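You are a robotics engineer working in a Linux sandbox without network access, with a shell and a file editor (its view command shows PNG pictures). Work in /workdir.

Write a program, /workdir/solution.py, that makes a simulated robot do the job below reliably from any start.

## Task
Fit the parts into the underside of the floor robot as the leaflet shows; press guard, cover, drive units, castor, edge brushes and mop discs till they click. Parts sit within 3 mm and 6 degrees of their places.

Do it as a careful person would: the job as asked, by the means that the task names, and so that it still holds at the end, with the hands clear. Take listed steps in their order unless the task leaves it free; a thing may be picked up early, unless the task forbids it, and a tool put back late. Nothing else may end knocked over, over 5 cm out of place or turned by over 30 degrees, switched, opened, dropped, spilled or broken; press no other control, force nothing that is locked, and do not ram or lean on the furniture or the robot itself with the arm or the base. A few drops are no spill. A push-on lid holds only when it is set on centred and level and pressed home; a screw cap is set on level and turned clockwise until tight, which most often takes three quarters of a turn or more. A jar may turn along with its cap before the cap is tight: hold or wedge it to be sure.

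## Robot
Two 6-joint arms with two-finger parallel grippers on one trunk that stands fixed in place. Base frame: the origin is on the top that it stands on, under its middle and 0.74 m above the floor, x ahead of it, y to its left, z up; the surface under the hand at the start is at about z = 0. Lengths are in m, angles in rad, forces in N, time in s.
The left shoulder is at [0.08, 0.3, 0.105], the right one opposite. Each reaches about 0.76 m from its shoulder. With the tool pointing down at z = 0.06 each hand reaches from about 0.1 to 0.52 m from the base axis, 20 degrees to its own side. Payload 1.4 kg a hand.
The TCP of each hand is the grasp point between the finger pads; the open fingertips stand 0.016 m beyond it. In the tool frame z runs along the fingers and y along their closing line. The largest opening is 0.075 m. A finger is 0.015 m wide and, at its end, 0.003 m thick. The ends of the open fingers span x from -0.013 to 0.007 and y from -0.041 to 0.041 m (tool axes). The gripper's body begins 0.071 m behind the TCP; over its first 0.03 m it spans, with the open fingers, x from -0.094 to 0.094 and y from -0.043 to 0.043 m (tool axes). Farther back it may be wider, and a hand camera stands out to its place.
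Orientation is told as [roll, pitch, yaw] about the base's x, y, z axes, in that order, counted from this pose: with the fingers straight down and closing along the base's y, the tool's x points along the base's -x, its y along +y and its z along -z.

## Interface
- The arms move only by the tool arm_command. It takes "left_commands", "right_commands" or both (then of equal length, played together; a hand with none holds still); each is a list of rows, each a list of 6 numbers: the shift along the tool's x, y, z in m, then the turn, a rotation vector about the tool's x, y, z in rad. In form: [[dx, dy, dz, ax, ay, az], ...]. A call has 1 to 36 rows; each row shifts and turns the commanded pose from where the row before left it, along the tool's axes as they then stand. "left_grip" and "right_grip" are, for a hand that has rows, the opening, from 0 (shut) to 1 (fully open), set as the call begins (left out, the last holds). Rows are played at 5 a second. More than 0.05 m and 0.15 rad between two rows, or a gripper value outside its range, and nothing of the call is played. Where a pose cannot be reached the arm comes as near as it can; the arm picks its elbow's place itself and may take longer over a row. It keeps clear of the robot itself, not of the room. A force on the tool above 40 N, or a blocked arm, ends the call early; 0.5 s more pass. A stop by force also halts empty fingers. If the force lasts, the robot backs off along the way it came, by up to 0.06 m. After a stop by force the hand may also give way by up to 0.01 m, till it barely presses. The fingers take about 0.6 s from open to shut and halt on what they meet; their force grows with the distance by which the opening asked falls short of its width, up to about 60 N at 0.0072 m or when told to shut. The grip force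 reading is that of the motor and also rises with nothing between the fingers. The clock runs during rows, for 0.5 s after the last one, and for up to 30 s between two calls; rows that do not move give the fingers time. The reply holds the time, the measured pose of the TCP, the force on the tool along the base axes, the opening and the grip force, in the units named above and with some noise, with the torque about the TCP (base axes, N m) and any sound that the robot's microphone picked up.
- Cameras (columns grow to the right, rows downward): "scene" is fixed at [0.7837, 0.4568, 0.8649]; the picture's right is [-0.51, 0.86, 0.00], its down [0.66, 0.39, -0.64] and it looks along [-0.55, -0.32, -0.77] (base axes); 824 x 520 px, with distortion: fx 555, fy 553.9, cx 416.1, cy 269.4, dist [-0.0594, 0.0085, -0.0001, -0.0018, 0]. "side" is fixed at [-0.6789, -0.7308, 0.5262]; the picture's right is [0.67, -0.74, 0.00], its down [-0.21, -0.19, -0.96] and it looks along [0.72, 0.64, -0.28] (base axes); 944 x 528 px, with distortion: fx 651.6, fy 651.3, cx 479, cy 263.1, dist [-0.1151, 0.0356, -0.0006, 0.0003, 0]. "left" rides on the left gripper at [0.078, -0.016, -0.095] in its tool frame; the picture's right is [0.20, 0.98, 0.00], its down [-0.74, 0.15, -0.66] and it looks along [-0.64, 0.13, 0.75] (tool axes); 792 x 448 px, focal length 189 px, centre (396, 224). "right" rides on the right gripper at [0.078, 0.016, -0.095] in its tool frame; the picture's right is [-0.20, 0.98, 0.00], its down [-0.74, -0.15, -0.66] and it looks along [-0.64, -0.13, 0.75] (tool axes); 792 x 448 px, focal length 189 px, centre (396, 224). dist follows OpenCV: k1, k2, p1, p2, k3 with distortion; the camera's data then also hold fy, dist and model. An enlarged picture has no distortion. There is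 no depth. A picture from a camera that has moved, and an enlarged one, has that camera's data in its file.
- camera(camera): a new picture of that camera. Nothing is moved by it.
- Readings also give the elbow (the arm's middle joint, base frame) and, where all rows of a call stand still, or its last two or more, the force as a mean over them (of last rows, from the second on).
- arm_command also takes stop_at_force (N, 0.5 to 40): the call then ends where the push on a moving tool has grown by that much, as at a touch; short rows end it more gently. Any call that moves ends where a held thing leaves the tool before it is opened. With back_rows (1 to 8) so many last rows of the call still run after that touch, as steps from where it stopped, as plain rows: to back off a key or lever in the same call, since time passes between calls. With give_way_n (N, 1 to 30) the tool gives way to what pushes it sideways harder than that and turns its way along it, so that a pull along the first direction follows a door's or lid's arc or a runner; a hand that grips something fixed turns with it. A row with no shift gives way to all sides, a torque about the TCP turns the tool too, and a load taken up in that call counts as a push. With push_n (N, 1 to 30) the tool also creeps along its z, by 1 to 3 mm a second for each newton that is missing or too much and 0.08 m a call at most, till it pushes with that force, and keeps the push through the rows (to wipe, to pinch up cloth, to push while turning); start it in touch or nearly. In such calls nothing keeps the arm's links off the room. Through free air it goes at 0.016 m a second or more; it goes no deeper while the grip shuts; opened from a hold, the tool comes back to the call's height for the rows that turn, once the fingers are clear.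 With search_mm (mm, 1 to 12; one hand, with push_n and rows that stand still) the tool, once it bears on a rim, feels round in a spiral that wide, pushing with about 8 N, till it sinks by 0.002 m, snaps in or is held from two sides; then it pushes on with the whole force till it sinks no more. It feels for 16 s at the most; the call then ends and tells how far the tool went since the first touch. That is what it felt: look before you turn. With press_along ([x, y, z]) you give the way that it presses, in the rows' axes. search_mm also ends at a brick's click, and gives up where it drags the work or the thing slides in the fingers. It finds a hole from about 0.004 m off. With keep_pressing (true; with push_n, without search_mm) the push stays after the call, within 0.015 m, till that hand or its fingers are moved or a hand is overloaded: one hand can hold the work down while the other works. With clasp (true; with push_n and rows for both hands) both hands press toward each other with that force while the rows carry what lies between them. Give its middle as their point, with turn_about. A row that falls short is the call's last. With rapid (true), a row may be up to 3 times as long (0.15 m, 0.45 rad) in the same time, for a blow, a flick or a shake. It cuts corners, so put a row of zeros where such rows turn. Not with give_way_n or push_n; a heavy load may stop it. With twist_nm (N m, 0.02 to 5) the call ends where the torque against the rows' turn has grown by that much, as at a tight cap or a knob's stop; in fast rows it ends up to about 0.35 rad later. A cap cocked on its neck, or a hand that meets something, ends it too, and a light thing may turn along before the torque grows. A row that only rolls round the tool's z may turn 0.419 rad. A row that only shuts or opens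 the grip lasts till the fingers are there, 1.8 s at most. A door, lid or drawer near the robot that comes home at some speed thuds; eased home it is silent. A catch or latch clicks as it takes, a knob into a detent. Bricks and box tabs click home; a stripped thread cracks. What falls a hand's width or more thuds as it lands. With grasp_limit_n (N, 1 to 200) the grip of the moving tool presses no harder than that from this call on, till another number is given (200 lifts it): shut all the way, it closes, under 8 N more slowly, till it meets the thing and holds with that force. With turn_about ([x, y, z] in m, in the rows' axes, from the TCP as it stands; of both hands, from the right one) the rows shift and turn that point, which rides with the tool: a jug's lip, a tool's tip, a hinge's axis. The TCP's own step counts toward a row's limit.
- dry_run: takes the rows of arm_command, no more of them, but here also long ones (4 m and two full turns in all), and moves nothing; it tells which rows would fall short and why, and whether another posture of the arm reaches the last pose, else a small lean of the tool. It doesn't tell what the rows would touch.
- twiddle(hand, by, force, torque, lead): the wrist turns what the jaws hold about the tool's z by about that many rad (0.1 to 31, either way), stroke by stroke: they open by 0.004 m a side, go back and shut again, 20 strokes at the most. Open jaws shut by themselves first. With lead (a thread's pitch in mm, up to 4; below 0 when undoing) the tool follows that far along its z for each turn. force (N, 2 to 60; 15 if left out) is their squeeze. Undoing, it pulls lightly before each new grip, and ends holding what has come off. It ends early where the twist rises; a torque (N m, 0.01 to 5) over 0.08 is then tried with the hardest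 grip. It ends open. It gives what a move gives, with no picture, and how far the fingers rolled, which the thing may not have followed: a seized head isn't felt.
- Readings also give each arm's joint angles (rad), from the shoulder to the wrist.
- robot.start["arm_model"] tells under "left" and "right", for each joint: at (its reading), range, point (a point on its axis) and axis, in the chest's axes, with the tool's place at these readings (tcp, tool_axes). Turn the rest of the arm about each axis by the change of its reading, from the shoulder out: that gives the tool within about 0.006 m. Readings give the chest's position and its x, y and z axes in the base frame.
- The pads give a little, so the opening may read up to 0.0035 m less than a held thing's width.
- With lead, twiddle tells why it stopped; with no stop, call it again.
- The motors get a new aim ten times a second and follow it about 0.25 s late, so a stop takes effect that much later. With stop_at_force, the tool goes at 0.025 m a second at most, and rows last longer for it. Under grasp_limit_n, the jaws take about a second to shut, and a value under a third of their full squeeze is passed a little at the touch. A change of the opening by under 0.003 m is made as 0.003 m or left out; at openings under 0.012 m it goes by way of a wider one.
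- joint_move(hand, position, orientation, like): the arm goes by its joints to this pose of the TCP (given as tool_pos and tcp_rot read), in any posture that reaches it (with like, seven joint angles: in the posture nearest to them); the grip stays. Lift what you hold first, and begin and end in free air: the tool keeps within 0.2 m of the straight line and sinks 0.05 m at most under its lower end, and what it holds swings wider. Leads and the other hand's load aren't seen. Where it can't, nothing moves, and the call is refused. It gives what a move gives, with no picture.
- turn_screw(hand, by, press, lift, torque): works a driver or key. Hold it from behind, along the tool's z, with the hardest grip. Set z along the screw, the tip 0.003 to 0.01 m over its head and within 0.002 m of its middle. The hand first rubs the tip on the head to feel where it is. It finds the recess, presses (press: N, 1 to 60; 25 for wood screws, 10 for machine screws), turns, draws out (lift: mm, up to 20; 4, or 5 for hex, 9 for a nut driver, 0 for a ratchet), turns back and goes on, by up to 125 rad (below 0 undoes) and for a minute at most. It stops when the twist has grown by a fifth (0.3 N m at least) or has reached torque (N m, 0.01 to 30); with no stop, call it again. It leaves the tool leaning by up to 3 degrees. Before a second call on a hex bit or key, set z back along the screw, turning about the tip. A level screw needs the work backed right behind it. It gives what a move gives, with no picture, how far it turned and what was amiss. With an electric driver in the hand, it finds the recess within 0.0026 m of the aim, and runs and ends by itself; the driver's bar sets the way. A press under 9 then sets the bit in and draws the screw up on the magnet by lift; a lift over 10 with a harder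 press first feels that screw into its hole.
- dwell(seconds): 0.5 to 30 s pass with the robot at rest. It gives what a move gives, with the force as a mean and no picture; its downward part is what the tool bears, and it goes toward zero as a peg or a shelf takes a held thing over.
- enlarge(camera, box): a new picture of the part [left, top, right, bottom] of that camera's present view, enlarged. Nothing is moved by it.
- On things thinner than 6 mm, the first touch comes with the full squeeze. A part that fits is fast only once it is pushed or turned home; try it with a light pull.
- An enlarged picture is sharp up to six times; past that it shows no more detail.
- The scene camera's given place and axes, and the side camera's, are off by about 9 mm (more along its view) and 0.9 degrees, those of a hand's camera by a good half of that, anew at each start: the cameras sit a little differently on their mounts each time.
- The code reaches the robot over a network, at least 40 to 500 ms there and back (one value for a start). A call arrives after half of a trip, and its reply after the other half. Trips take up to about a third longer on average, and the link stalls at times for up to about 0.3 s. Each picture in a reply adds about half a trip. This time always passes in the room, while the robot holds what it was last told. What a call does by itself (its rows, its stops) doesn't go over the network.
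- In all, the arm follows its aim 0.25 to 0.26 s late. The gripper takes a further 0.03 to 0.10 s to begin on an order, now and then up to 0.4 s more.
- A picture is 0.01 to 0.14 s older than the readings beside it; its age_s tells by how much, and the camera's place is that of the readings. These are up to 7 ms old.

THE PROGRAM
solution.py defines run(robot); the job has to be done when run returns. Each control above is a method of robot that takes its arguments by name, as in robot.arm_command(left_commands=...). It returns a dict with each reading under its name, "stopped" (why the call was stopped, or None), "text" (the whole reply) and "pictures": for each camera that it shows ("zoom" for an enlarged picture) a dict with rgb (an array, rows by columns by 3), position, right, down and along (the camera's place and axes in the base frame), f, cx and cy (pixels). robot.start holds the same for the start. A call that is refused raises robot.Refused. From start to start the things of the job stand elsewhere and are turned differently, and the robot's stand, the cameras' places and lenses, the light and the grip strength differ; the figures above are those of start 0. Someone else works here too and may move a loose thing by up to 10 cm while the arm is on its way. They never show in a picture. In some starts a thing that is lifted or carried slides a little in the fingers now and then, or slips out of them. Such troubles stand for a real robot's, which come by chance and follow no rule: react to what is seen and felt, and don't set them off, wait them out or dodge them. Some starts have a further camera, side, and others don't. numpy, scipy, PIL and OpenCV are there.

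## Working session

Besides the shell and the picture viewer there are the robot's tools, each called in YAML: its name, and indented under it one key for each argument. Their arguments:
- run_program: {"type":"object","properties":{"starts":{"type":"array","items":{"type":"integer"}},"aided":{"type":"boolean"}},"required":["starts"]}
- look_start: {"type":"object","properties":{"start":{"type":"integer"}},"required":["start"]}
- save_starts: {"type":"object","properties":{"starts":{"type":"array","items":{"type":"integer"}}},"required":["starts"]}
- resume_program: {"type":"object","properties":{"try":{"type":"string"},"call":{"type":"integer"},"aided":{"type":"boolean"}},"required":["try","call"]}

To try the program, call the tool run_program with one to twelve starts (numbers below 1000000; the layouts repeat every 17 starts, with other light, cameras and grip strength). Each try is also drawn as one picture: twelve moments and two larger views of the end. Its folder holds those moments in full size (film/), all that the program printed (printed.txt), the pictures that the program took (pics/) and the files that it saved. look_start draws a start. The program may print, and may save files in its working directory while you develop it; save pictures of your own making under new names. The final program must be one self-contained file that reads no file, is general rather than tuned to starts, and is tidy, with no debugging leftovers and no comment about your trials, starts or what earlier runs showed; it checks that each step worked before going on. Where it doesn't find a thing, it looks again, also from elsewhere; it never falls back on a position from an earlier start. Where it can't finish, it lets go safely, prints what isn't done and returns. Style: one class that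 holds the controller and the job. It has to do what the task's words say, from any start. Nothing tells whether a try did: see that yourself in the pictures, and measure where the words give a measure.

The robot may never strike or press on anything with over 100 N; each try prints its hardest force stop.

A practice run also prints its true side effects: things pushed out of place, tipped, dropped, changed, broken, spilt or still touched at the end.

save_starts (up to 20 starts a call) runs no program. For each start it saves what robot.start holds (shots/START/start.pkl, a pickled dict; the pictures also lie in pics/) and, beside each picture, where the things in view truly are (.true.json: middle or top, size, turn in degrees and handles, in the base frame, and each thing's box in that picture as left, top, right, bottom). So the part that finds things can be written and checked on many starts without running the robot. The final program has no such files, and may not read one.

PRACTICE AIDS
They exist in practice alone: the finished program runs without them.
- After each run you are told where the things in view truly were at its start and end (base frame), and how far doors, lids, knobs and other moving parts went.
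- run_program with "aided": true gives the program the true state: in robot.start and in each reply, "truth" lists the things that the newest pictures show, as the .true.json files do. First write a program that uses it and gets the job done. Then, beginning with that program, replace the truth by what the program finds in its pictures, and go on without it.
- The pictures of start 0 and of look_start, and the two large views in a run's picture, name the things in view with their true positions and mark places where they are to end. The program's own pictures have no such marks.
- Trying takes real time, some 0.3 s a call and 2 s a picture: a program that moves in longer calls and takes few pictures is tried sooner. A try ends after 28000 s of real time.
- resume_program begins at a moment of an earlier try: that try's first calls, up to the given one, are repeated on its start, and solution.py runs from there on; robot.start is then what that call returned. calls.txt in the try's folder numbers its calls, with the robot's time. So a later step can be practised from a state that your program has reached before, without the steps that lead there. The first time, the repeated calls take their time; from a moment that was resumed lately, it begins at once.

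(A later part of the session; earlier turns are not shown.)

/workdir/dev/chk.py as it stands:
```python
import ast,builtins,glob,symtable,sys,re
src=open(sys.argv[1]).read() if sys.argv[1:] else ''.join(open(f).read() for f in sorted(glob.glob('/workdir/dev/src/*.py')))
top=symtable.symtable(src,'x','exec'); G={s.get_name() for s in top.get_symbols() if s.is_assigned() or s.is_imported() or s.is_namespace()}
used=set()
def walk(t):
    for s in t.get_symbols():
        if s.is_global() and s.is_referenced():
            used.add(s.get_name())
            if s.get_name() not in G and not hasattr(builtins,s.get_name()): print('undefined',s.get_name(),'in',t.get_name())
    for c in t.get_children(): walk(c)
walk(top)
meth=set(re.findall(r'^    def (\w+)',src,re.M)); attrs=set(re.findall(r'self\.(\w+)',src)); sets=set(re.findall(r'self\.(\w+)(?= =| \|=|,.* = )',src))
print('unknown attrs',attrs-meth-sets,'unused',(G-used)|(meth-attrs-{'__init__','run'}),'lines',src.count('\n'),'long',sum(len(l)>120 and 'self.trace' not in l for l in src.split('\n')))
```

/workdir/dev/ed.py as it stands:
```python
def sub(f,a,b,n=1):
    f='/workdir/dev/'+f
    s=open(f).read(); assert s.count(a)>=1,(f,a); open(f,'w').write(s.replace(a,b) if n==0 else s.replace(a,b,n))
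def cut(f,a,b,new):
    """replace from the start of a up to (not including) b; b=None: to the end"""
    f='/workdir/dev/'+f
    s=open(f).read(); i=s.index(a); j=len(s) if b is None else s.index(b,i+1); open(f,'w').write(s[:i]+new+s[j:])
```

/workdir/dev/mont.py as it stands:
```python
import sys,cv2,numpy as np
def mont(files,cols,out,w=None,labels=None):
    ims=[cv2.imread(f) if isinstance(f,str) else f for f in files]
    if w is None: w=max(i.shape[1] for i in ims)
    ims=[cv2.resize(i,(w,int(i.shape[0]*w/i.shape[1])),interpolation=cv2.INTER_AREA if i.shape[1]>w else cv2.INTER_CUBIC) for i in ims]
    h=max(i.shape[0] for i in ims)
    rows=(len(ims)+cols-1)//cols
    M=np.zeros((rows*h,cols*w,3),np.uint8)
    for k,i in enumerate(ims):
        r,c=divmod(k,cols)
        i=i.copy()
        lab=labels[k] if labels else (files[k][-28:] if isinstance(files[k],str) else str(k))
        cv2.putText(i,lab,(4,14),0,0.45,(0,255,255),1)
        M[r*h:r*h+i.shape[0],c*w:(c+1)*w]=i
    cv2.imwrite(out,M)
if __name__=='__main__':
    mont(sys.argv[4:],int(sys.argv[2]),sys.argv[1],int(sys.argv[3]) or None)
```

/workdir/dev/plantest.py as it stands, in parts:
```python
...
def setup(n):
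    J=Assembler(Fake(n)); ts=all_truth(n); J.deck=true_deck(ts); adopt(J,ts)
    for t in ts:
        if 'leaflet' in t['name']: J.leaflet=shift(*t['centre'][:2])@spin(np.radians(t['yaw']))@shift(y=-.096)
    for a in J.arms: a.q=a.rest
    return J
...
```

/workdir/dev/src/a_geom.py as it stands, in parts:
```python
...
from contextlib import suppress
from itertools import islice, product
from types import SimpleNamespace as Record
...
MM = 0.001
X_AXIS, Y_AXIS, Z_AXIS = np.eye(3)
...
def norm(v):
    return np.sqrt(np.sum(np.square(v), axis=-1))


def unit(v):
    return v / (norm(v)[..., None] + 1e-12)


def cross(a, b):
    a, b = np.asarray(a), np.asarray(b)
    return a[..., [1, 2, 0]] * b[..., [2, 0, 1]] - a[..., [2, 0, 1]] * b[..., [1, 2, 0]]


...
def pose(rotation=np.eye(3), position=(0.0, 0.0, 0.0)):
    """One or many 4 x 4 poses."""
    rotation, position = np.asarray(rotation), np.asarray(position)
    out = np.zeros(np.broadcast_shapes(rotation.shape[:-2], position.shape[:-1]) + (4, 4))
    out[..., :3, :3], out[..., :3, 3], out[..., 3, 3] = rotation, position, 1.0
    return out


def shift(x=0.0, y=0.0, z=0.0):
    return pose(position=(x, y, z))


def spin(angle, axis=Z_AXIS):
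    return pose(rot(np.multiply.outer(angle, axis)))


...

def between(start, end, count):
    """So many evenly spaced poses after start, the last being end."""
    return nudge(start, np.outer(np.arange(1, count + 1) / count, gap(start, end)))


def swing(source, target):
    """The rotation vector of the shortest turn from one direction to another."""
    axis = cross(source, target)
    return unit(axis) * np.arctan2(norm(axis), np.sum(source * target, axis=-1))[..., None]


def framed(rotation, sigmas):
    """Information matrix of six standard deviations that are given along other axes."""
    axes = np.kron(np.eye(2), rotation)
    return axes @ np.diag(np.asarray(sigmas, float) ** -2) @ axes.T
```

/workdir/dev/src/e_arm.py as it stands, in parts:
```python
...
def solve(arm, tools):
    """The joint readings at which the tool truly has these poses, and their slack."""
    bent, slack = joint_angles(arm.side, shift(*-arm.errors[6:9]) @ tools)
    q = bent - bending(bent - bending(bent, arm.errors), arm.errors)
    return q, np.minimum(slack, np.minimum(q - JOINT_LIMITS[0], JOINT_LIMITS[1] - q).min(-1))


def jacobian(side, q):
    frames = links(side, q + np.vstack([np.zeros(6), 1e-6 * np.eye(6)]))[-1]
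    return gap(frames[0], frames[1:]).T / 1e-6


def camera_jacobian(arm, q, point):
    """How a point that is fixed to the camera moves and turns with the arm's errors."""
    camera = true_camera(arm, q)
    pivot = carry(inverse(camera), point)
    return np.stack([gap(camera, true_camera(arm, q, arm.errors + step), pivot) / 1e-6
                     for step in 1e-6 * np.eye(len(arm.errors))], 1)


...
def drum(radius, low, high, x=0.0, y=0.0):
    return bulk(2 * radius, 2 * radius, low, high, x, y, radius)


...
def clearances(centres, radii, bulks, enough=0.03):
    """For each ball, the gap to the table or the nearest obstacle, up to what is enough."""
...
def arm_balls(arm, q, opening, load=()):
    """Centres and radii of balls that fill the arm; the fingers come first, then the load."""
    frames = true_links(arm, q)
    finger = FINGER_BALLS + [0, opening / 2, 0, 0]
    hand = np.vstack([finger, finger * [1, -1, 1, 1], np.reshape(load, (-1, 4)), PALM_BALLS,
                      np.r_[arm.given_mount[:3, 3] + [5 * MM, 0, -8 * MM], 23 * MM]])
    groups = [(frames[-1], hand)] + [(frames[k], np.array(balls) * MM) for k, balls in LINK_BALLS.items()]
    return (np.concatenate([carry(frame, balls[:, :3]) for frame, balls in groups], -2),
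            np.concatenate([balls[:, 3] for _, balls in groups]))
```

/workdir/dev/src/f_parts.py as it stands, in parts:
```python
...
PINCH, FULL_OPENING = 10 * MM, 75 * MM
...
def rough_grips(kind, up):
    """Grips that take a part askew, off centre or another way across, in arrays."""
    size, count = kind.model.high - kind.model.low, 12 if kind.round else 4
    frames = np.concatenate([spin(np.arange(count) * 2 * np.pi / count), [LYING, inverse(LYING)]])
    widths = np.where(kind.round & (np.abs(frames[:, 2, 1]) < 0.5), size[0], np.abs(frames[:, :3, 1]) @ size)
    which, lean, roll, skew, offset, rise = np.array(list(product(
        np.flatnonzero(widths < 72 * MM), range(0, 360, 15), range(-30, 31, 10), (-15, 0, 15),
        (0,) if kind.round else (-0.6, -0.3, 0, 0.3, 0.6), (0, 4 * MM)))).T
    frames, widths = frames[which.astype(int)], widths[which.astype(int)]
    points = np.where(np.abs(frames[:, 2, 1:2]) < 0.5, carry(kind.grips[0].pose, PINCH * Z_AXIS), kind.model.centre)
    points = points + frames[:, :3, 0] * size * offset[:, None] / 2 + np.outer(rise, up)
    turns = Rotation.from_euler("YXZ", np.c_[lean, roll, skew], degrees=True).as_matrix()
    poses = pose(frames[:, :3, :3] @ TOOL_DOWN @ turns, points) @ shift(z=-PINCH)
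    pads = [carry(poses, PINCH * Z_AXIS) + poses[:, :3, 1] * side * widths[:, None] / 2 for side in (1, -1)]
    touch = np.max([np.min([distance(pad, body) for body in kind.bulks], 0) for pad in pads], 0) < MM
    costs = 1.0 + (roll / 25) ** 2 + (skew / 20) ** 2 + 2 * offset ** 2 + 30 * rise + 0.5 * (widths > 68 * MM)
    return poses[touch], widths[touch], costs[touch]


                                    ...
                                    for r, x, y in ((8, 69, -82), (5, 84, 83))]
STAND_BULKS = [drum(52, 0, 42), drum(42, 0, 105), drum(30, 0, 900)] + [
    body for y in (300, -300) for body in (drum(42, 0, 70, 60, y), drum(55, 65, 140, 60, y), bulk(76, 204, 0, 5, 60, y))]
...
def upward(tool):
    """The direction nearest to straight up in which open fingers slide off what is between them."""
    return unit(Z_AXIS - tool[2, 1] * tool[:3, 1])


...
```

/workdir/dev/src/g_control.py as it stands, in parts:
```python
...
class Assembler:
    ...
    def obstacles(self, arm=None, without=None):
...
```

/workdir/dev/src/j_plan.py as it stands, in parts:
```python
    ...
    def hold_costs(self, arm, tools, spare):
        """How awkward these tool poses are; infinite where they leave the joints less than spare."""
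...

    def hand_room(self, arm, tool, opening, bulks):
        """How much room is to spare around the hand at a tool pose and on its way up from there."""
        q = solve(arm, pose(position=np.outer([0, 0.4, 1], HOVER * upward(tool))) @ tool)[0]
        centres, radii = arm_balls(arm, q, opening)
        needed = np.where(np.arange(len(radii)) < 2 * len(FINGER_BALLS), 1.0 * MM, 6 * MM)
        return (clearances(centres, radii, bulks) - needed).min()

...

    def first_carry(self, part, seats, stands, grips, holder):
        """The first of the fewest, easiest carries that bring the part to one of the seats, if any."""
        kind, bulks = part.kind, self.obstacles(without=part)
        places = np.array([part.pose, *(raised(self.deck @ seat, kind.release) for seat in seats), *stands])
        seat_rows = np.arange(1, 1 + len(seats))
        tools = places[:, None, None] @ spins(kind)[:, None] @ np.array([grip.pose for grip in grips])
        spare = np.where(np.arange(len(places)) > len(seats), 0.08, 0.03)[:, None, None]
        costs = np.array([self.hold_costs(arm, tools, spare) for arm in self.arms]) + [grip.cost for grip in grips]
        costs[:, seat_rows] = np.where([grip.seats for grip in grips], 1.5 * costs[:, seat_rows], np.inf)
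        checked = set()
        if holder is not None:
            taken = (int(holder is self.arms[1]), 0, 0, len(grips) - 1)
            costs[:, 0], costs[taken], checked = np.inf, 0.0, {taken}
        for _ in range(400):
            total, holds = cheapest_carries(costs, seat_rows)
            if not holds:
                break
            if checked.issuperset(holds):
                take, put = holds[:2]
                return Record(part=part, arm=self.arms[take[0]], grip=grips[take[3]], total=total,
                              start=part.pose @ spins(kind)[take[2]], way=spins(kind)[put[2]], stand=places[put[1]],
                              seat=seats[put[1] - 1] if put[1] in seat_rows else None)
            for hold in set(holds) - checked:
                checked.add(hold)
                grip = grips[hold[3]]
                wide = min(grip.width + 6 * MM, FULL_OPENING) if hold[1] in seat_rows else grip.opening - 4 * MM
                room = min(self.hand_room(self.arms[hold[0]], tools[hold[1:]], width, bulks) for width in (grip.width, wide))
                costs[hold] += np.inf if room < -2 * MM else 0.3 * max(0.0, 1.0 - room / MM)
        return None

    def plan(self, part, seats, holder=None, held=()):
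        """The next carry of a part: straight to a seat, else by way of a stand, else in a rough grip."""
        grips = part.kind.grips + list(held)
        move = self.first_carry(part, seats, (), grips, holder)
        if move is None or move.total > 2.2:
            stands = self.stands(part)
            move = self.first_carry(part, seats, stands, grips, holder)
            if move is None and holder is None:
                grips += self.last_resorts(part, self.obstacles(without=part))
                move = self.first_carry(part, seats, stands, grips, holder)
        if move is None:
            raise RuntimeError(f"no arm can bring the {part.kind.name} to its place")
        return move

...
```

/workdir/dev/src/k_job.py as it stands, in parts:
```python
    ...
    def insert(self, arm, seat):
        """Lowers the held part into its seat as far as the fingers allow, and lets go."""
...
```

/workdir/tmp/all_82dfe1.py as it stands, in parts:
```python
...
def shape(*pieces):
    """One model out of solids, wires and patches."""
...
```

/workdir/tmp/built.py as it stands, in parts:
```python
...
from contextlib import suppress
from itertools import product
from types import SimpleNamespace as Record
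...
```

View /workdir/tmp/m.png

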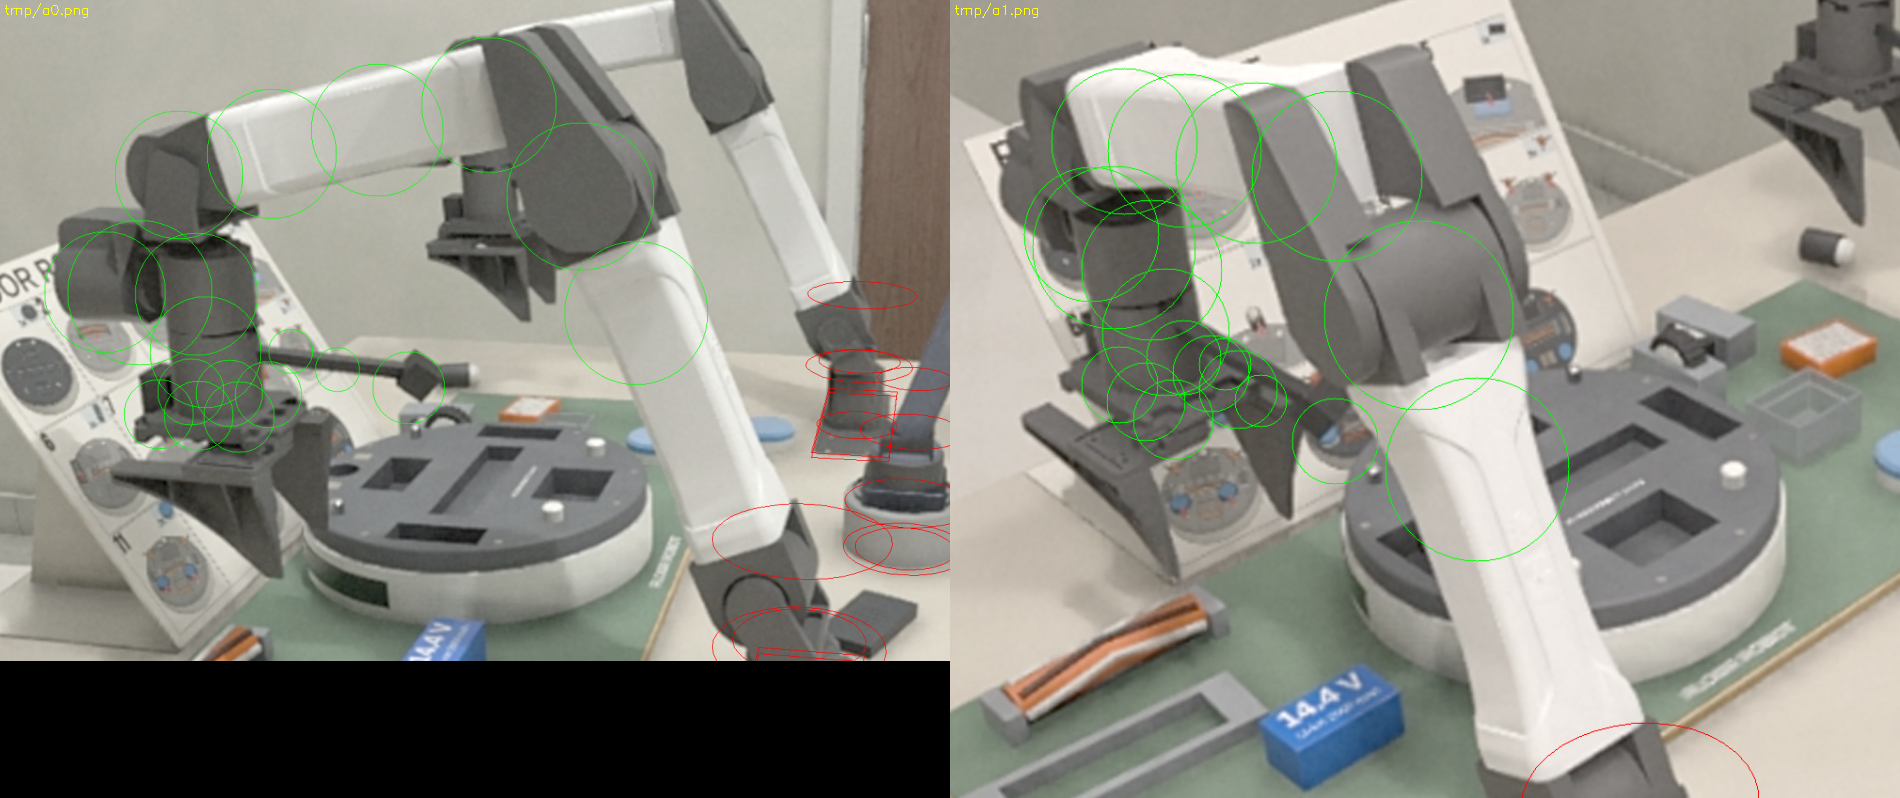

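```bash
cd /workdir; cat > tmp/e1.py <<'EOF'
import sys; sys.path.insert(0,'/workdir/dev')
from ed import *
sub('src/e_arm.py','[5 * MM, 0, -8 * MM], 23 * MM]','[7 * MM, 0, -9 * MM], 19 * MM]')
sub('src/f_parts.py','drum(30, 0, 900)','drum(27, 0, 900)')
EOF
python tmp/e1.py; cat > dev/t.py <<'EOF'
from plantest import *
J=setup(4); part=[p for p in J.parts if p.kind.name=='battery cover'][0]; bulks=J.obstacles(without=part); out=[]
for arm in J.arms:
 for flip,lean,off,skew,roll in product((0,np.pi),(-20,-10,0,10,20),(-24,-12,0,12,24),(-30,-22,-15,0,15,22,30),(-5,0,5)):
        t=part.pose@spin(flip)@shift(off*MM,0,.0095)@pose(TOOL_DOWN@Rotation.from_euler('YXZ',[lean,roll,skew],degrees=True).as_matrix())@shift(z=-PINCH)
        q,sl=solve(arm, pose(position=np.outer([0, 0.4, 1], HOVER * upward(t))) @ t)
        if sl.min()<.04: continue
        ce,ra=arm_balls(arm,q,.068); cl=clearances(ce,ra,bulks)+(np.arange(len(ra))<64)*.005-.006; i=np.unravel_index(cl.argmin(),cl.shape)
        out.append((round(cl[i]*1e3,1),round(cl[:,64:].min()*1e3),arm.name,round(flip),lean,off,skew,roll,int(i[1])))
for sk in (0,15,22,30):
  for ro in (0,5): print(sk,ro,sorted([o for o in out if abs(o[6])==sk and abs(o[7])==ro],reverse=True)[:3])
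EOF
python dev/t.py
```

```text
0 0 [(np.float64(-15.0), -15, 'left', 0, -10, 24, 0, 0, 80), (np.float64(-20.5), -20, 'left', 0, 0, 12, 0, 0, 88), (np.float64(-20.5), -21, 'left', 0, 0, 0, 0, 0, 80)]
0 5 [(np.float64(-8.0), -8, 'left', 0, 0, 12, 0, -5, 80), (np.float64(-10.3), -10, 'left', 0, 0, 24, 0, -5, 72), (np.float64(-10.5), -11, 'left', 0, 10, 0, 0, -5, 88)]
15 0 [(np.float64(-7.8), -8, 'left', 0, 0, 12, 15, 0, 88), (np.float64(-11.4), -11, 'left', 0, -10, 24, -15, 0, 88), (np.float64(-12.4), -12, 'left', 0, -10, 24, 15, 0, 80)]
15 5 [(np.float64(0.4), 0, 'left', 0, 20, -24, 15, -5, 80), (np.float64(0.4), 0, 'left', 0, 10, 0, 15, -5, 32), (np.float64(-1.1), -1, 'left', 0, 20, -12, 15, -5, 87)]
22 0 [(np.float64(-1.2), -1, 'left', 0, 0, 12, 22, 0, 88), (np.float64(-6.6), -7, 'left', 0, 0, 24, 22, 0, 88), (np.float64(-7.1), -7, 'left', 0, -10, 24, 22, 0, 80)]
22 5 [(np.float64(1.3), 4, 'left', 0, 10, 0, 22, -5, 32), (np.float64(1.3), 3, 'left', 0, 10, 12, 22, -5, 32), (np.float64(-0.4), 4, 'left', 0, 0, 24, 22, -5, 32)]
30 0 [(np.float64(2.6), 7, 'left', 0, 0, 12, 30, 0, 2), (np.float64(1.2), 1, 'left', 0, 0, 24, 30, 0, 88), (np.float64(-1.1), 1, 'left', 0, -10, 24, 30, 0, 34)]
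30 5 [(np.float64(1.4), 6, 'left', 0, -10, 12, -30, -5, 2), (np.float64(1.4), 4, 'left', 0, -10, 24, 30, 5, 34), (np.float64(1.3), 13, 'left', 0, 10, 12, 30, -5, 0)]
```

```bash
cd /workdir; cat > tmp/e1.py <<'EOF'
import sys; sys.path.insert(0,'/workdir/dev')
from ed import *
sub('src/f_parts.py','''range(0, 360, 15), range(-30, 31, 10), (-15, 0, 15),
        (0,) if kind.round else (-0.6, -0.3, 0, 0.3, 0.6), (0, 4 * MM)))).T''','''range(0, 360, 10), (0, 5, -5, 10, -10, 20, -20, 30, -30),
        (0, 12, -12, 24, -24), (0,) if kind.round else (0, 0.3, -0.3, 0.6, -0.6), (MM, 4 * MM)))).T''')
sub('src/f_parts.py','''    return unit(Z_AXIS - tool[2, 1] * tool[:3, 1])''','''    return unit(Z_AXIS - tool[..., 2, 1:2] * tool[..., :3, 1])''')
cut('src/j_plan.py','    def hand_room(','    def first_carry','''    def hand_room(self, arm, tools, opening, bulks):
        """How much room is to spare around the hand at one or many tool poses and on its way up."""
        q = solve(arm, pose(position=np.multiply.outer([0, 0.4, 1], HOVER * upward(tools))) @ tools)[0]
        centres, radii = arm_balls(arm, q, opening)
        needed = np.where(np.arange(len(radii)) < 2 * len(FINGER_BALLS), 1.0 * MM, 6 * MM)
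        return (clearances(centres, radii, bulks) - needed).min((0, -1))

    def last_resorts(self, part):
        """The best few rough grips that an arm can take on the part as it lies."""
        poses, widths, drawbacks = rough_grips(part.kind, part.pose[2, :3])
        tools, bulks, out = part.pose @ poses, self.obstacles(without=part), []
        for arm, width in product(self.arms, np.unique(widths)):
            opening = min(width + 24 * MM, FULL_OPENING)
            costs = np.where(widths == width, self.hold_costs(arm, tools, 0.04) + drawbacks, np.inf)
            best = np.argsort(costs)[:min(2500, np.isfinite(costs).sum())]
            if len(best):
                room = np.minimum(self.hand_room(arm, tools[best], width, bulks),
                                  self.hand_room(arm, tools[best], opening, self.obstacles()))
                extra = np.where(room > -2 * MM, 0.25 * np.maximum(0.0, 4.0 - room / MM), np.inf)
                out += [Record(pose=poses[best[k]], width=width, opening=opening, seats=False, cost=drawbacks[best[k]] + extra[k])
                        for k in np.argsort(costs[best] + extra)[:3] if np.isfinite(extra[k])]
        return out

''')
sub('src/j_plan.py','self.last_resorts(part, self.obstacles(without=part))','self.last_resorts(part)')
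sub('src/a_geom.py','from itertools import islice, product','from itertools import product')
sub('src/f_parts.py','np.abs(frames[:, :3, 1]) @ size)','np.abs(frames[:, :3, 1]) @ size).round(4)')
EOF
python tmp/e1.py; python dev/chk.py; python dev/plantest.py 1 4 5 6 & python dev/plantest.py 7 11 16; wait
```

```text
unknown attrs set() unused {'section', 'swing', 'jacobian', 'Assembler', 'between', 'misfit'} lines 1777 long 21Traceback (most recent call last):
  File "/workdir/dev/plantest.py", line 28, in <module>
    m=J.best_move(loose,seats); cnt+=1
  File "/workdir/dev/../tmp/all_28ff30.py", line 1490, in best_move
    moves.append(self.plan(part, seats))
                 ~~~~~~~~~^^^^^^^^^^^^^
  File "/workdir/dev/../tmp/all_28ff30.py", line 1480, in plan
    grips += self.last_resorts(part)
             ~~~~~~~~~~~~~~~~~^^^^^^
  File "/workdir/dev/../tmp/all_28ff30.py", line 1435, in last_resorts
    room = np.minimum(self.hand_room(arm, tools[best], width, bulks),
                      ~~~~~~~~~~~~~~^^^^^^^^^^^^^^^^^^^^^^^^^^^^^^^^
  File "/workdir/dev/../tmp/all_28ff30.py", line 1421, in hand_room
    q = solve(arm, pose(position=np.multiply.outer([0, 0.4, 1], HOVER * upward(tools))) @ tools)[0]
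        ~~~~~^^^^^^^^^^^^^^^^^^^^^^^^^^^^^^^^^^^^^^^^^^^^^^^^^^^^^^^^^^^^^^^^^^^^^^^^^^^^^^^^^^^
  File "/workdir/dev/../tmp/all_28ff30.py", line 650, in solve
    bent, slack = joint_angles(arm.side, shift(*-arm.errors[6:9]) @ tools)
                  ~~~~~~~~~~~~^^^^^^^^^^^^^^^^^^^^^^^^^^^^^^^^^^^^^^^^^^^^
  File "/workdir/dev/../tmp/all_28ff30.py", line 607, in joint_angles
    local = spin(-heading)[..., :3, :3] @ tools[..., :3, :3]
            ~~~~^^^^^^^^^^
  File "/workdir/dev/../tmp/all_28ff30.py", line 58, in spin
    return pose(rot(np.multiply.outer(angle, axis)))
                ~~~^^^^^^^^^^^^^^^^^^^^^^^^^^^^^^^^
  File "/workdir/dev/../tmp/all_28ff30.py", line 38, in rot
    return Rotation.from_rotvec(vector).as_matrix()
           ~~~~~~~~~~~~~~~~~~~~^^^^^^^^
  File "scipy/spatial/transform/_rotation.pyx", line 1280, in scipy.spatial.transform._rotation.Rotation.from_rotvec
ValueError: Expected `rot_vec` to have shape (3,) or (N, 3), got (3, 520, 3)
Traceback (most recent call last):
  File "/workdir/dev/plantest.py", line 28, in <module>
    m=J.best_move(loose,seats); cnt+=1
  File "/workdir/dev/../tmp/all_28ff30.py", line 1490, in best_move
    moves.append(self.plan(part, seats))
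                 ~~~~~~~~~^^^^^^^^^^^^^
  File "/workdir/dev/../tmp/all_28ff30.py", line 1480, in plan
    grips += self.last_resorts(part)
             ~~~~~~~~~~~~~~~~~^^^^^^
  File "/workdir/dev/../tmp/all_28ff30.py", line 1435, in last_resorts
    room = np.minimum(self.hand_room(arm, tools[best], width, bulks),
                      ~~~~~~~~~~~~~~^^^^^^^^^^^^^^^^^^^^^^^^^^^^^^^^
  File "/workdir/dev/../tmp/all_28ff30.py", line 1421, in hand_room
    q = solve(arm, pose(position=np.multiply.outer([0, 0.4, 1], HOVER * upward(tools))) @ tools)[0]
        ~~~~~^^^^^^^^^^^^^^^^^^^^^^^^^^^^^^^^^^^^^^^^^^^^^^^^^^^^^^^^^^^^^^^^^^^^^^^^^^^^^^^^^^^
  File "/workdir/dev/../tmp/all_28ff30.py", line 650, in solve
    bent, slack = joint_angles(arm.side, shift(*-arm.errors[6:9]) @ tools)
                  ~~~~~~~~~~~~^^^^^^^^^^^^^^^^^^^^^^^^^^^^^^^^^^^^^^^^^^^^
  File "/workdir/dev/../tmp/all_28ff30.py", line 607, in joint_angles
    local = spin(-heading)[..., :3, :3] @ tools[..., :3, :3]
            ~~~~^^^^^^^^^^
  File "/workdir/dev/../tmp/all_28ff30.py", line 58, in spin
    return pose(rot(np.multiply.outer(angle, axis)))
                ~~~^^^^^^^^^^^^^^^^^^^^^^^^^^^^^^^^
  File "/workdir/dev/../tmp/all_28ff30.py", line 38, in rot
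    return Rotation.from_rotvec(vector).as_matrix()
           ~~~~~~~~~~~~~~~~~~~~^^^^^^^^
  File "scipy/spatial/transform/_rotation.pyx", line 1280, in scipy.spatial.transform._rotation.Rotation.from_rotvec
ValueError: Expected `rot_vec` to have shape (3,) or (N, 3), got (3, 10, 3)
```

```bash
cd /workdir; cat > tmp/e1.py <<'EOF'
import sys; sys.path.insert(0,'/workdir/dev')
from ed import *
sub('src/a_geom.py','return Rotation.from_rotvec(vector).as_matrix()','return Rotation.from_rotvec(np.reshape(vector, (-1, 3))).as_matrix().reshape(np.shape(vector) + (3,))')
cut('src/a_geom.py','def between(','def framed','''def swing(source, target):
    """The rotation vector of the shortest turn from one direction to another."""
    axis = cross(source, target)
    return unit(axis) * np.arctan2(norm(axis), source @ target)


''')
cut('src/e_arm.py','def jacobian(','def camera_jacobian','')
EOF
python tmp/e1.py; python dev/chk.py; python dev/plantest.py 1 4 5 6 & python dev/plantest.py 7 11 16; wait
```

```text
unknown attrs set() unused {'section', 'Assembler', 'swing', 'misfit'} lines 1767 long 21
  rough 1 brush roller left w 32 [ 0.  -0.1  1.  10.   0.   0. ] 1.2 tooltilt 3 to [120. -80.   0.   0.   0. -80.]
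1 2 1 1 1 4 3 1 1 2 2 9 s
  rough 4 battery cover left w 46 [  0.    0.    1.    3.9  10.5 -12.4] 2.6 tooltilt 11 to [360. 360.  12.   0.   0. 100.]
4 1 1 1 2 4 2 1 1 2 3 8 s
  rough 7 drive unit right w 52 [ -5.3   0.    4.3  -8.3 -94.7  -7.6] 1.2 tooltilt 11 to [ 236.2  -40.    26.4 -127.3    0.   127.3]
  rough 7 filter right w 59 [  0.2   0.3   0.9 -15.7 -15.7 -89. ] 1.0 tooltilt 9 to [120. -80.   0.   0.   0. 120.]
7 2 1 1 1 5 3 1 2 2 2 18 s
  rough 11 brush roller left w 33 [  -0.1   -0.1    1.    45.8   14.9 -170.8] 1.2 tooltilt 27 to [450. 440.  12.   0.   0.  80.]
11 2 1 1 1 3 3 1 1 2 2 8 s
  rough 5 castor right w 46 [   0.     1.     0.9 -102.4   47.7   93.8] 1.1 tooltilt 40 to [ 120.  -142.9   14.3    0.   127.3  127.3]
5 1 1 1 1 4 3 1 1 2 2 12 s
  rough 6 brush roller left w 33 [  -0.1   -0.1    1.    15.6   15.6 -177.8] 1.2 tooltilt 7 to [120. 120.   0.   0.   0.  80.]
6 2 1 1 1 6 3 1 1 2 2 14 s
  rough 16 brush roller left w 33 [   0.2    0.2    1.   -45.8  -14.9 -170.8] 1.2 tooltilt 18 to [120. 120.   0.   0.   0.  60.]
  rough 16 drive unit right w 52 [  -1.     0.     4.2  105.    28.1 -114.6] 1.1 tooltilt 30 to [ 236.2 -480.    26.4 -127.3    0.   127.3]
16 2 1 1 1 6 3 1 1 2 2 22 s
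```

```bash
cd /workdir/runs/024_start102; awk '{n=$1+0; if(n>0)c=n} c>=325 && c<=440' log.txt | grep -E "^ ?>|heard|left the|^ +(part|confirm|deck)" | cut -c1-200; grep found log.txt | head -14; ls v03[3-9]* v04[0-3]*
```

```text
    deck q 0.72 c 0.70 e 0.86 s 0.83 n 381 [-0.8  1.1 -0.8  0.1  0.4  0. ]
333 arm_command left_commands=3 z 117.5 F [1.2, -0.9, 16.6] op 0.0055 0.1  heard: snap
    deck q 0.73 c 0.74 e 0.85 s 0.80 n 383 [-1.1  0.3 -0.9  0.1  0.4 -0.2]
    part q 0.78 c 0.73 e 0.92 s 0.88 n 91 [-0.3 -0.   0.4 -0.2 -0.6  0.1]
 > 338 seated [-0.3 -0.   0.4 -0.2 -0.6  0.1]
>> 338 drive unit right lean -90 total 4.8 from [409. -97.  22.] tilt 88 to [ 253. -143.   27.] tilt 90
    part q 0.34 c 0.71 e 0.40 s 0.35 n 126 [ 4.1  4.1  1.3  0.1 -1.3 -1.8]
    part q 0.34 c 0.68 e 0.41 s 0.34 n 126 [ 1.1  1.6  0.2 -0.3  0.4 -0.2]
    part q 0.31 c 0.74 e 0.36 s 0.37 n 110 [ 2.9  1.4  4.1  0.7 -0.3 -0.1]
    part q 0.49 c 0.57 e 0.65 s 0.69 n 69 [  6.2   6.1 -11.1  21.3 -20.4   0.3]
    part q 0.49 c 0.58 e 0.65 s 0.54 n 76 [-0.8  0.7 -2.4  1.9  0.9 -0.1]
    part q 0.48 c 0.55 e 0.65 s 0.59 n 76 [-1.2  3.  -8.1  5.7  3.3 -0.2]
>> 362 drive unit left lean 45 total 3.7 from [ 253. -143.   27.] tilt 90 to [270. 360.  12.] tilt 0
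    part q 0.21 c 0.19 e 0.48 s 0.32 n 135 [ 3.3  1.1  2.1 -0.6  1.5 -3.5]
>> 367 TROUBLE the drive unit is not where it was
    deck q 0.71 c 0.65 e 0.88 s 0.81 n 400 [-0.7  1.1 -0.3  0.2  0.1  0.1]
>> 377 patch 0 [ 0.25 -0.14  0.  ] 2 [('drive uni', 0.64)]
>> 377 found drive unit [ 269. -165.   23.] 90 0.64
>> 377 drive unit right lean 90 total 4.7 from [ 269. -165.   23.] tilt 90 to [ 240. -134.   27.] tilt 90
    part q 0.76 c 0.70 e 0.91 s 0.77 n 112 [-1.5 -0.3  1.6 -0.8  0.6  0.2]
    part q 0.74 c 0.65 e 0.91 s 0.76 n 112 [-0.4 -0.  -0.   0.2  0.3  0.1]
>> 388 TROUBLE the drive unit is not held as it should be
    deck q 0.68 c 0.64 e 0.85 s 0.79 n 400 [-2.1 -0.  -1.1  0.2  0.3 -0.4]
>> 402 patch 0 [ 0.27 -0.17  0.  ] 2 [('drive uni', 0.66)]
>> 402 found drive unit [ 277. -154.   22.] 84 0.66
>> 402 drive unit left lean 40 total 3.5 from [ 277. -154.   22.] tilt 84 to [300. 400.  12.] tilt 0
    part q 0.70 c 0.59 e 0.92 s 0.80 n 115 [ 5.8 -2.7  5.2 -5.4 -2.2  0.6]
    part q 0.53 c 0.32 e 0.94 s 0.72 n 118 [ 2.4  0.9  0.9 -0.2  0.2  0.3]
    part q 0.58 c 0.37 e 0.94 s 0.83 n 76 [ 0.7  0.8 -1.6 -0.5 -0.8  0.2]
    part q 0.78 c 0.73 e 0.91 s 0.78 n 76 [-0.1 -0.   0.2  0.8 -0.4 -0. ]
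>> 429 drive unit left lean -10 total 1.2 from [300. 400.  12.] tilt 0 to seat
    part q 0.71 c 0.58 e 0.92 s 0.76 n 149 [ 1.3 -0.4 -0.2  0.5 -0.1  0.2]
    part q 0.69 c 0.57 e 0.91 s 0.70 n 143 [ 0.2 -0.3 -0.3 -0.   0.4 -0. ]
>> 102 found roller guard [379. 451.  10.] 0 0.77
>> 102 found battery cover [199. 402.  10.] 4 0.74
>> 102 found mop disc [255. -26.  11.] 1 0.74
>> 102 found edge brush [299. 511.  12.] 1 0.71
>> 102 found filter [ 478. -171.   12.] 2 0.69
>> 102 found edge brush [219. 547.  14.] 1 0.66
>> 102 found mop disc [140. -60.   3.] 2 0.66
>> 102 found castor [ 395. -168.   29.] 87 0.6
>> 102 found battery [295. 433.  11.] 1 0.6
>> 102 found drive unit [409. -97.  22.] 88 0.58
>> 102 found brush roller [459. 425.  10.] 1 0.57
>> 102 found drive unit [434.  -9.  10.] 1 0.56
>> 102 found dust box [327. -40.  12.] 6 0.56
>> 377 found drive unit [ 269. -165.   23.] 90 0.64
v0337_deck.jpg
v0338_part.jpg
v0341_part.jpg
v0344_part.jpg
v0351_part.jpg
v0352_part.jpg
v0356_part.jpg
v0357_part.jpg
v0367_part.jpg
v0372_deck.jpg
v0379_part.jpg
v0382_part.jpg
v0395_deck.jpg
v0406_part.jpg
v0413_part.jpg
v0417_part.jpg
v0422_part.jpg
v0433_part.jpg
v0437_part.jpg
```

```bash
cd /workdir/runs/024_start102; python ../../dev/mont.py /workdir/tmp/m.png 3 640 v0341_part.jpg v0344_part.jpg v0351_part.jpg v0352_part.jpg v0357_part.jpg v0379_part.jpg v0382_part.jpg v0406_part.jpg v0417_part.jpg; awk '$1>=378 && $1<=392' log.txt | cut -c1-160
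```

```text
378 arm_command right_commands=18 z 78.8 F [-1.8, -1.8, 0.3] op 0.075 0.1  
379 enlarge camera=right box=[275  95 526 237]  
380 arm_command right_commands=6 z 58.8 F [1.2, -0.7, 0.4] op 0.075 0.0  
381 arm_command right_commands=3 z 58.5 F [0.5, 0.0, 0.9] op 0.075 0.1  
382 enlarge camera=right box=[286 117 514 246]  
383 arm_command right_commands=6 z 51.0 F [-1.3, -3.1, 14.1] op 0.075 0.1  
384 arm_command right_commands=3 z 48.5 F [-1.2, -4.6, 22.4] op 0.075 0.1  
385 arm_command right_commands=3 z 47.6 F [-2.2, -6.0, 23.3] op 0.075 0.1  
386 arm_command right_commands=3 z 47.5 F [-2.1, -5.2, 22.8] op 0.075 0.4  
387 arm_command right_commands=4 grasp_limit_n=45.0 right_grip=0.0 z 50.2 F [-2.2, -5.2, 23.6] op 0.0662 33.0  
388 arm_command right_commands=11 z 97.1 F [0.1, -0.6, -1.6] op 0.0 31.0  
389 arm_command right_commands=4 right_grip=0.0 z 97.4 F [0.1, 0.7, -1.4] op 0.0 30.4  
390 arm_command right_commands=4 right_grip=0.12 z 97.8 F [0.0, 0.3, -0.3] op 0.0099 0.1  
391 arm_command right_commands=10 z 142.4 F [0.2, 0.9, -1.1] op 0.0099 0.0  
392 arm_command right_commands=17 z 265.8 F [0.8, 0.4, -2.5] op 0.0099 0.0  
```

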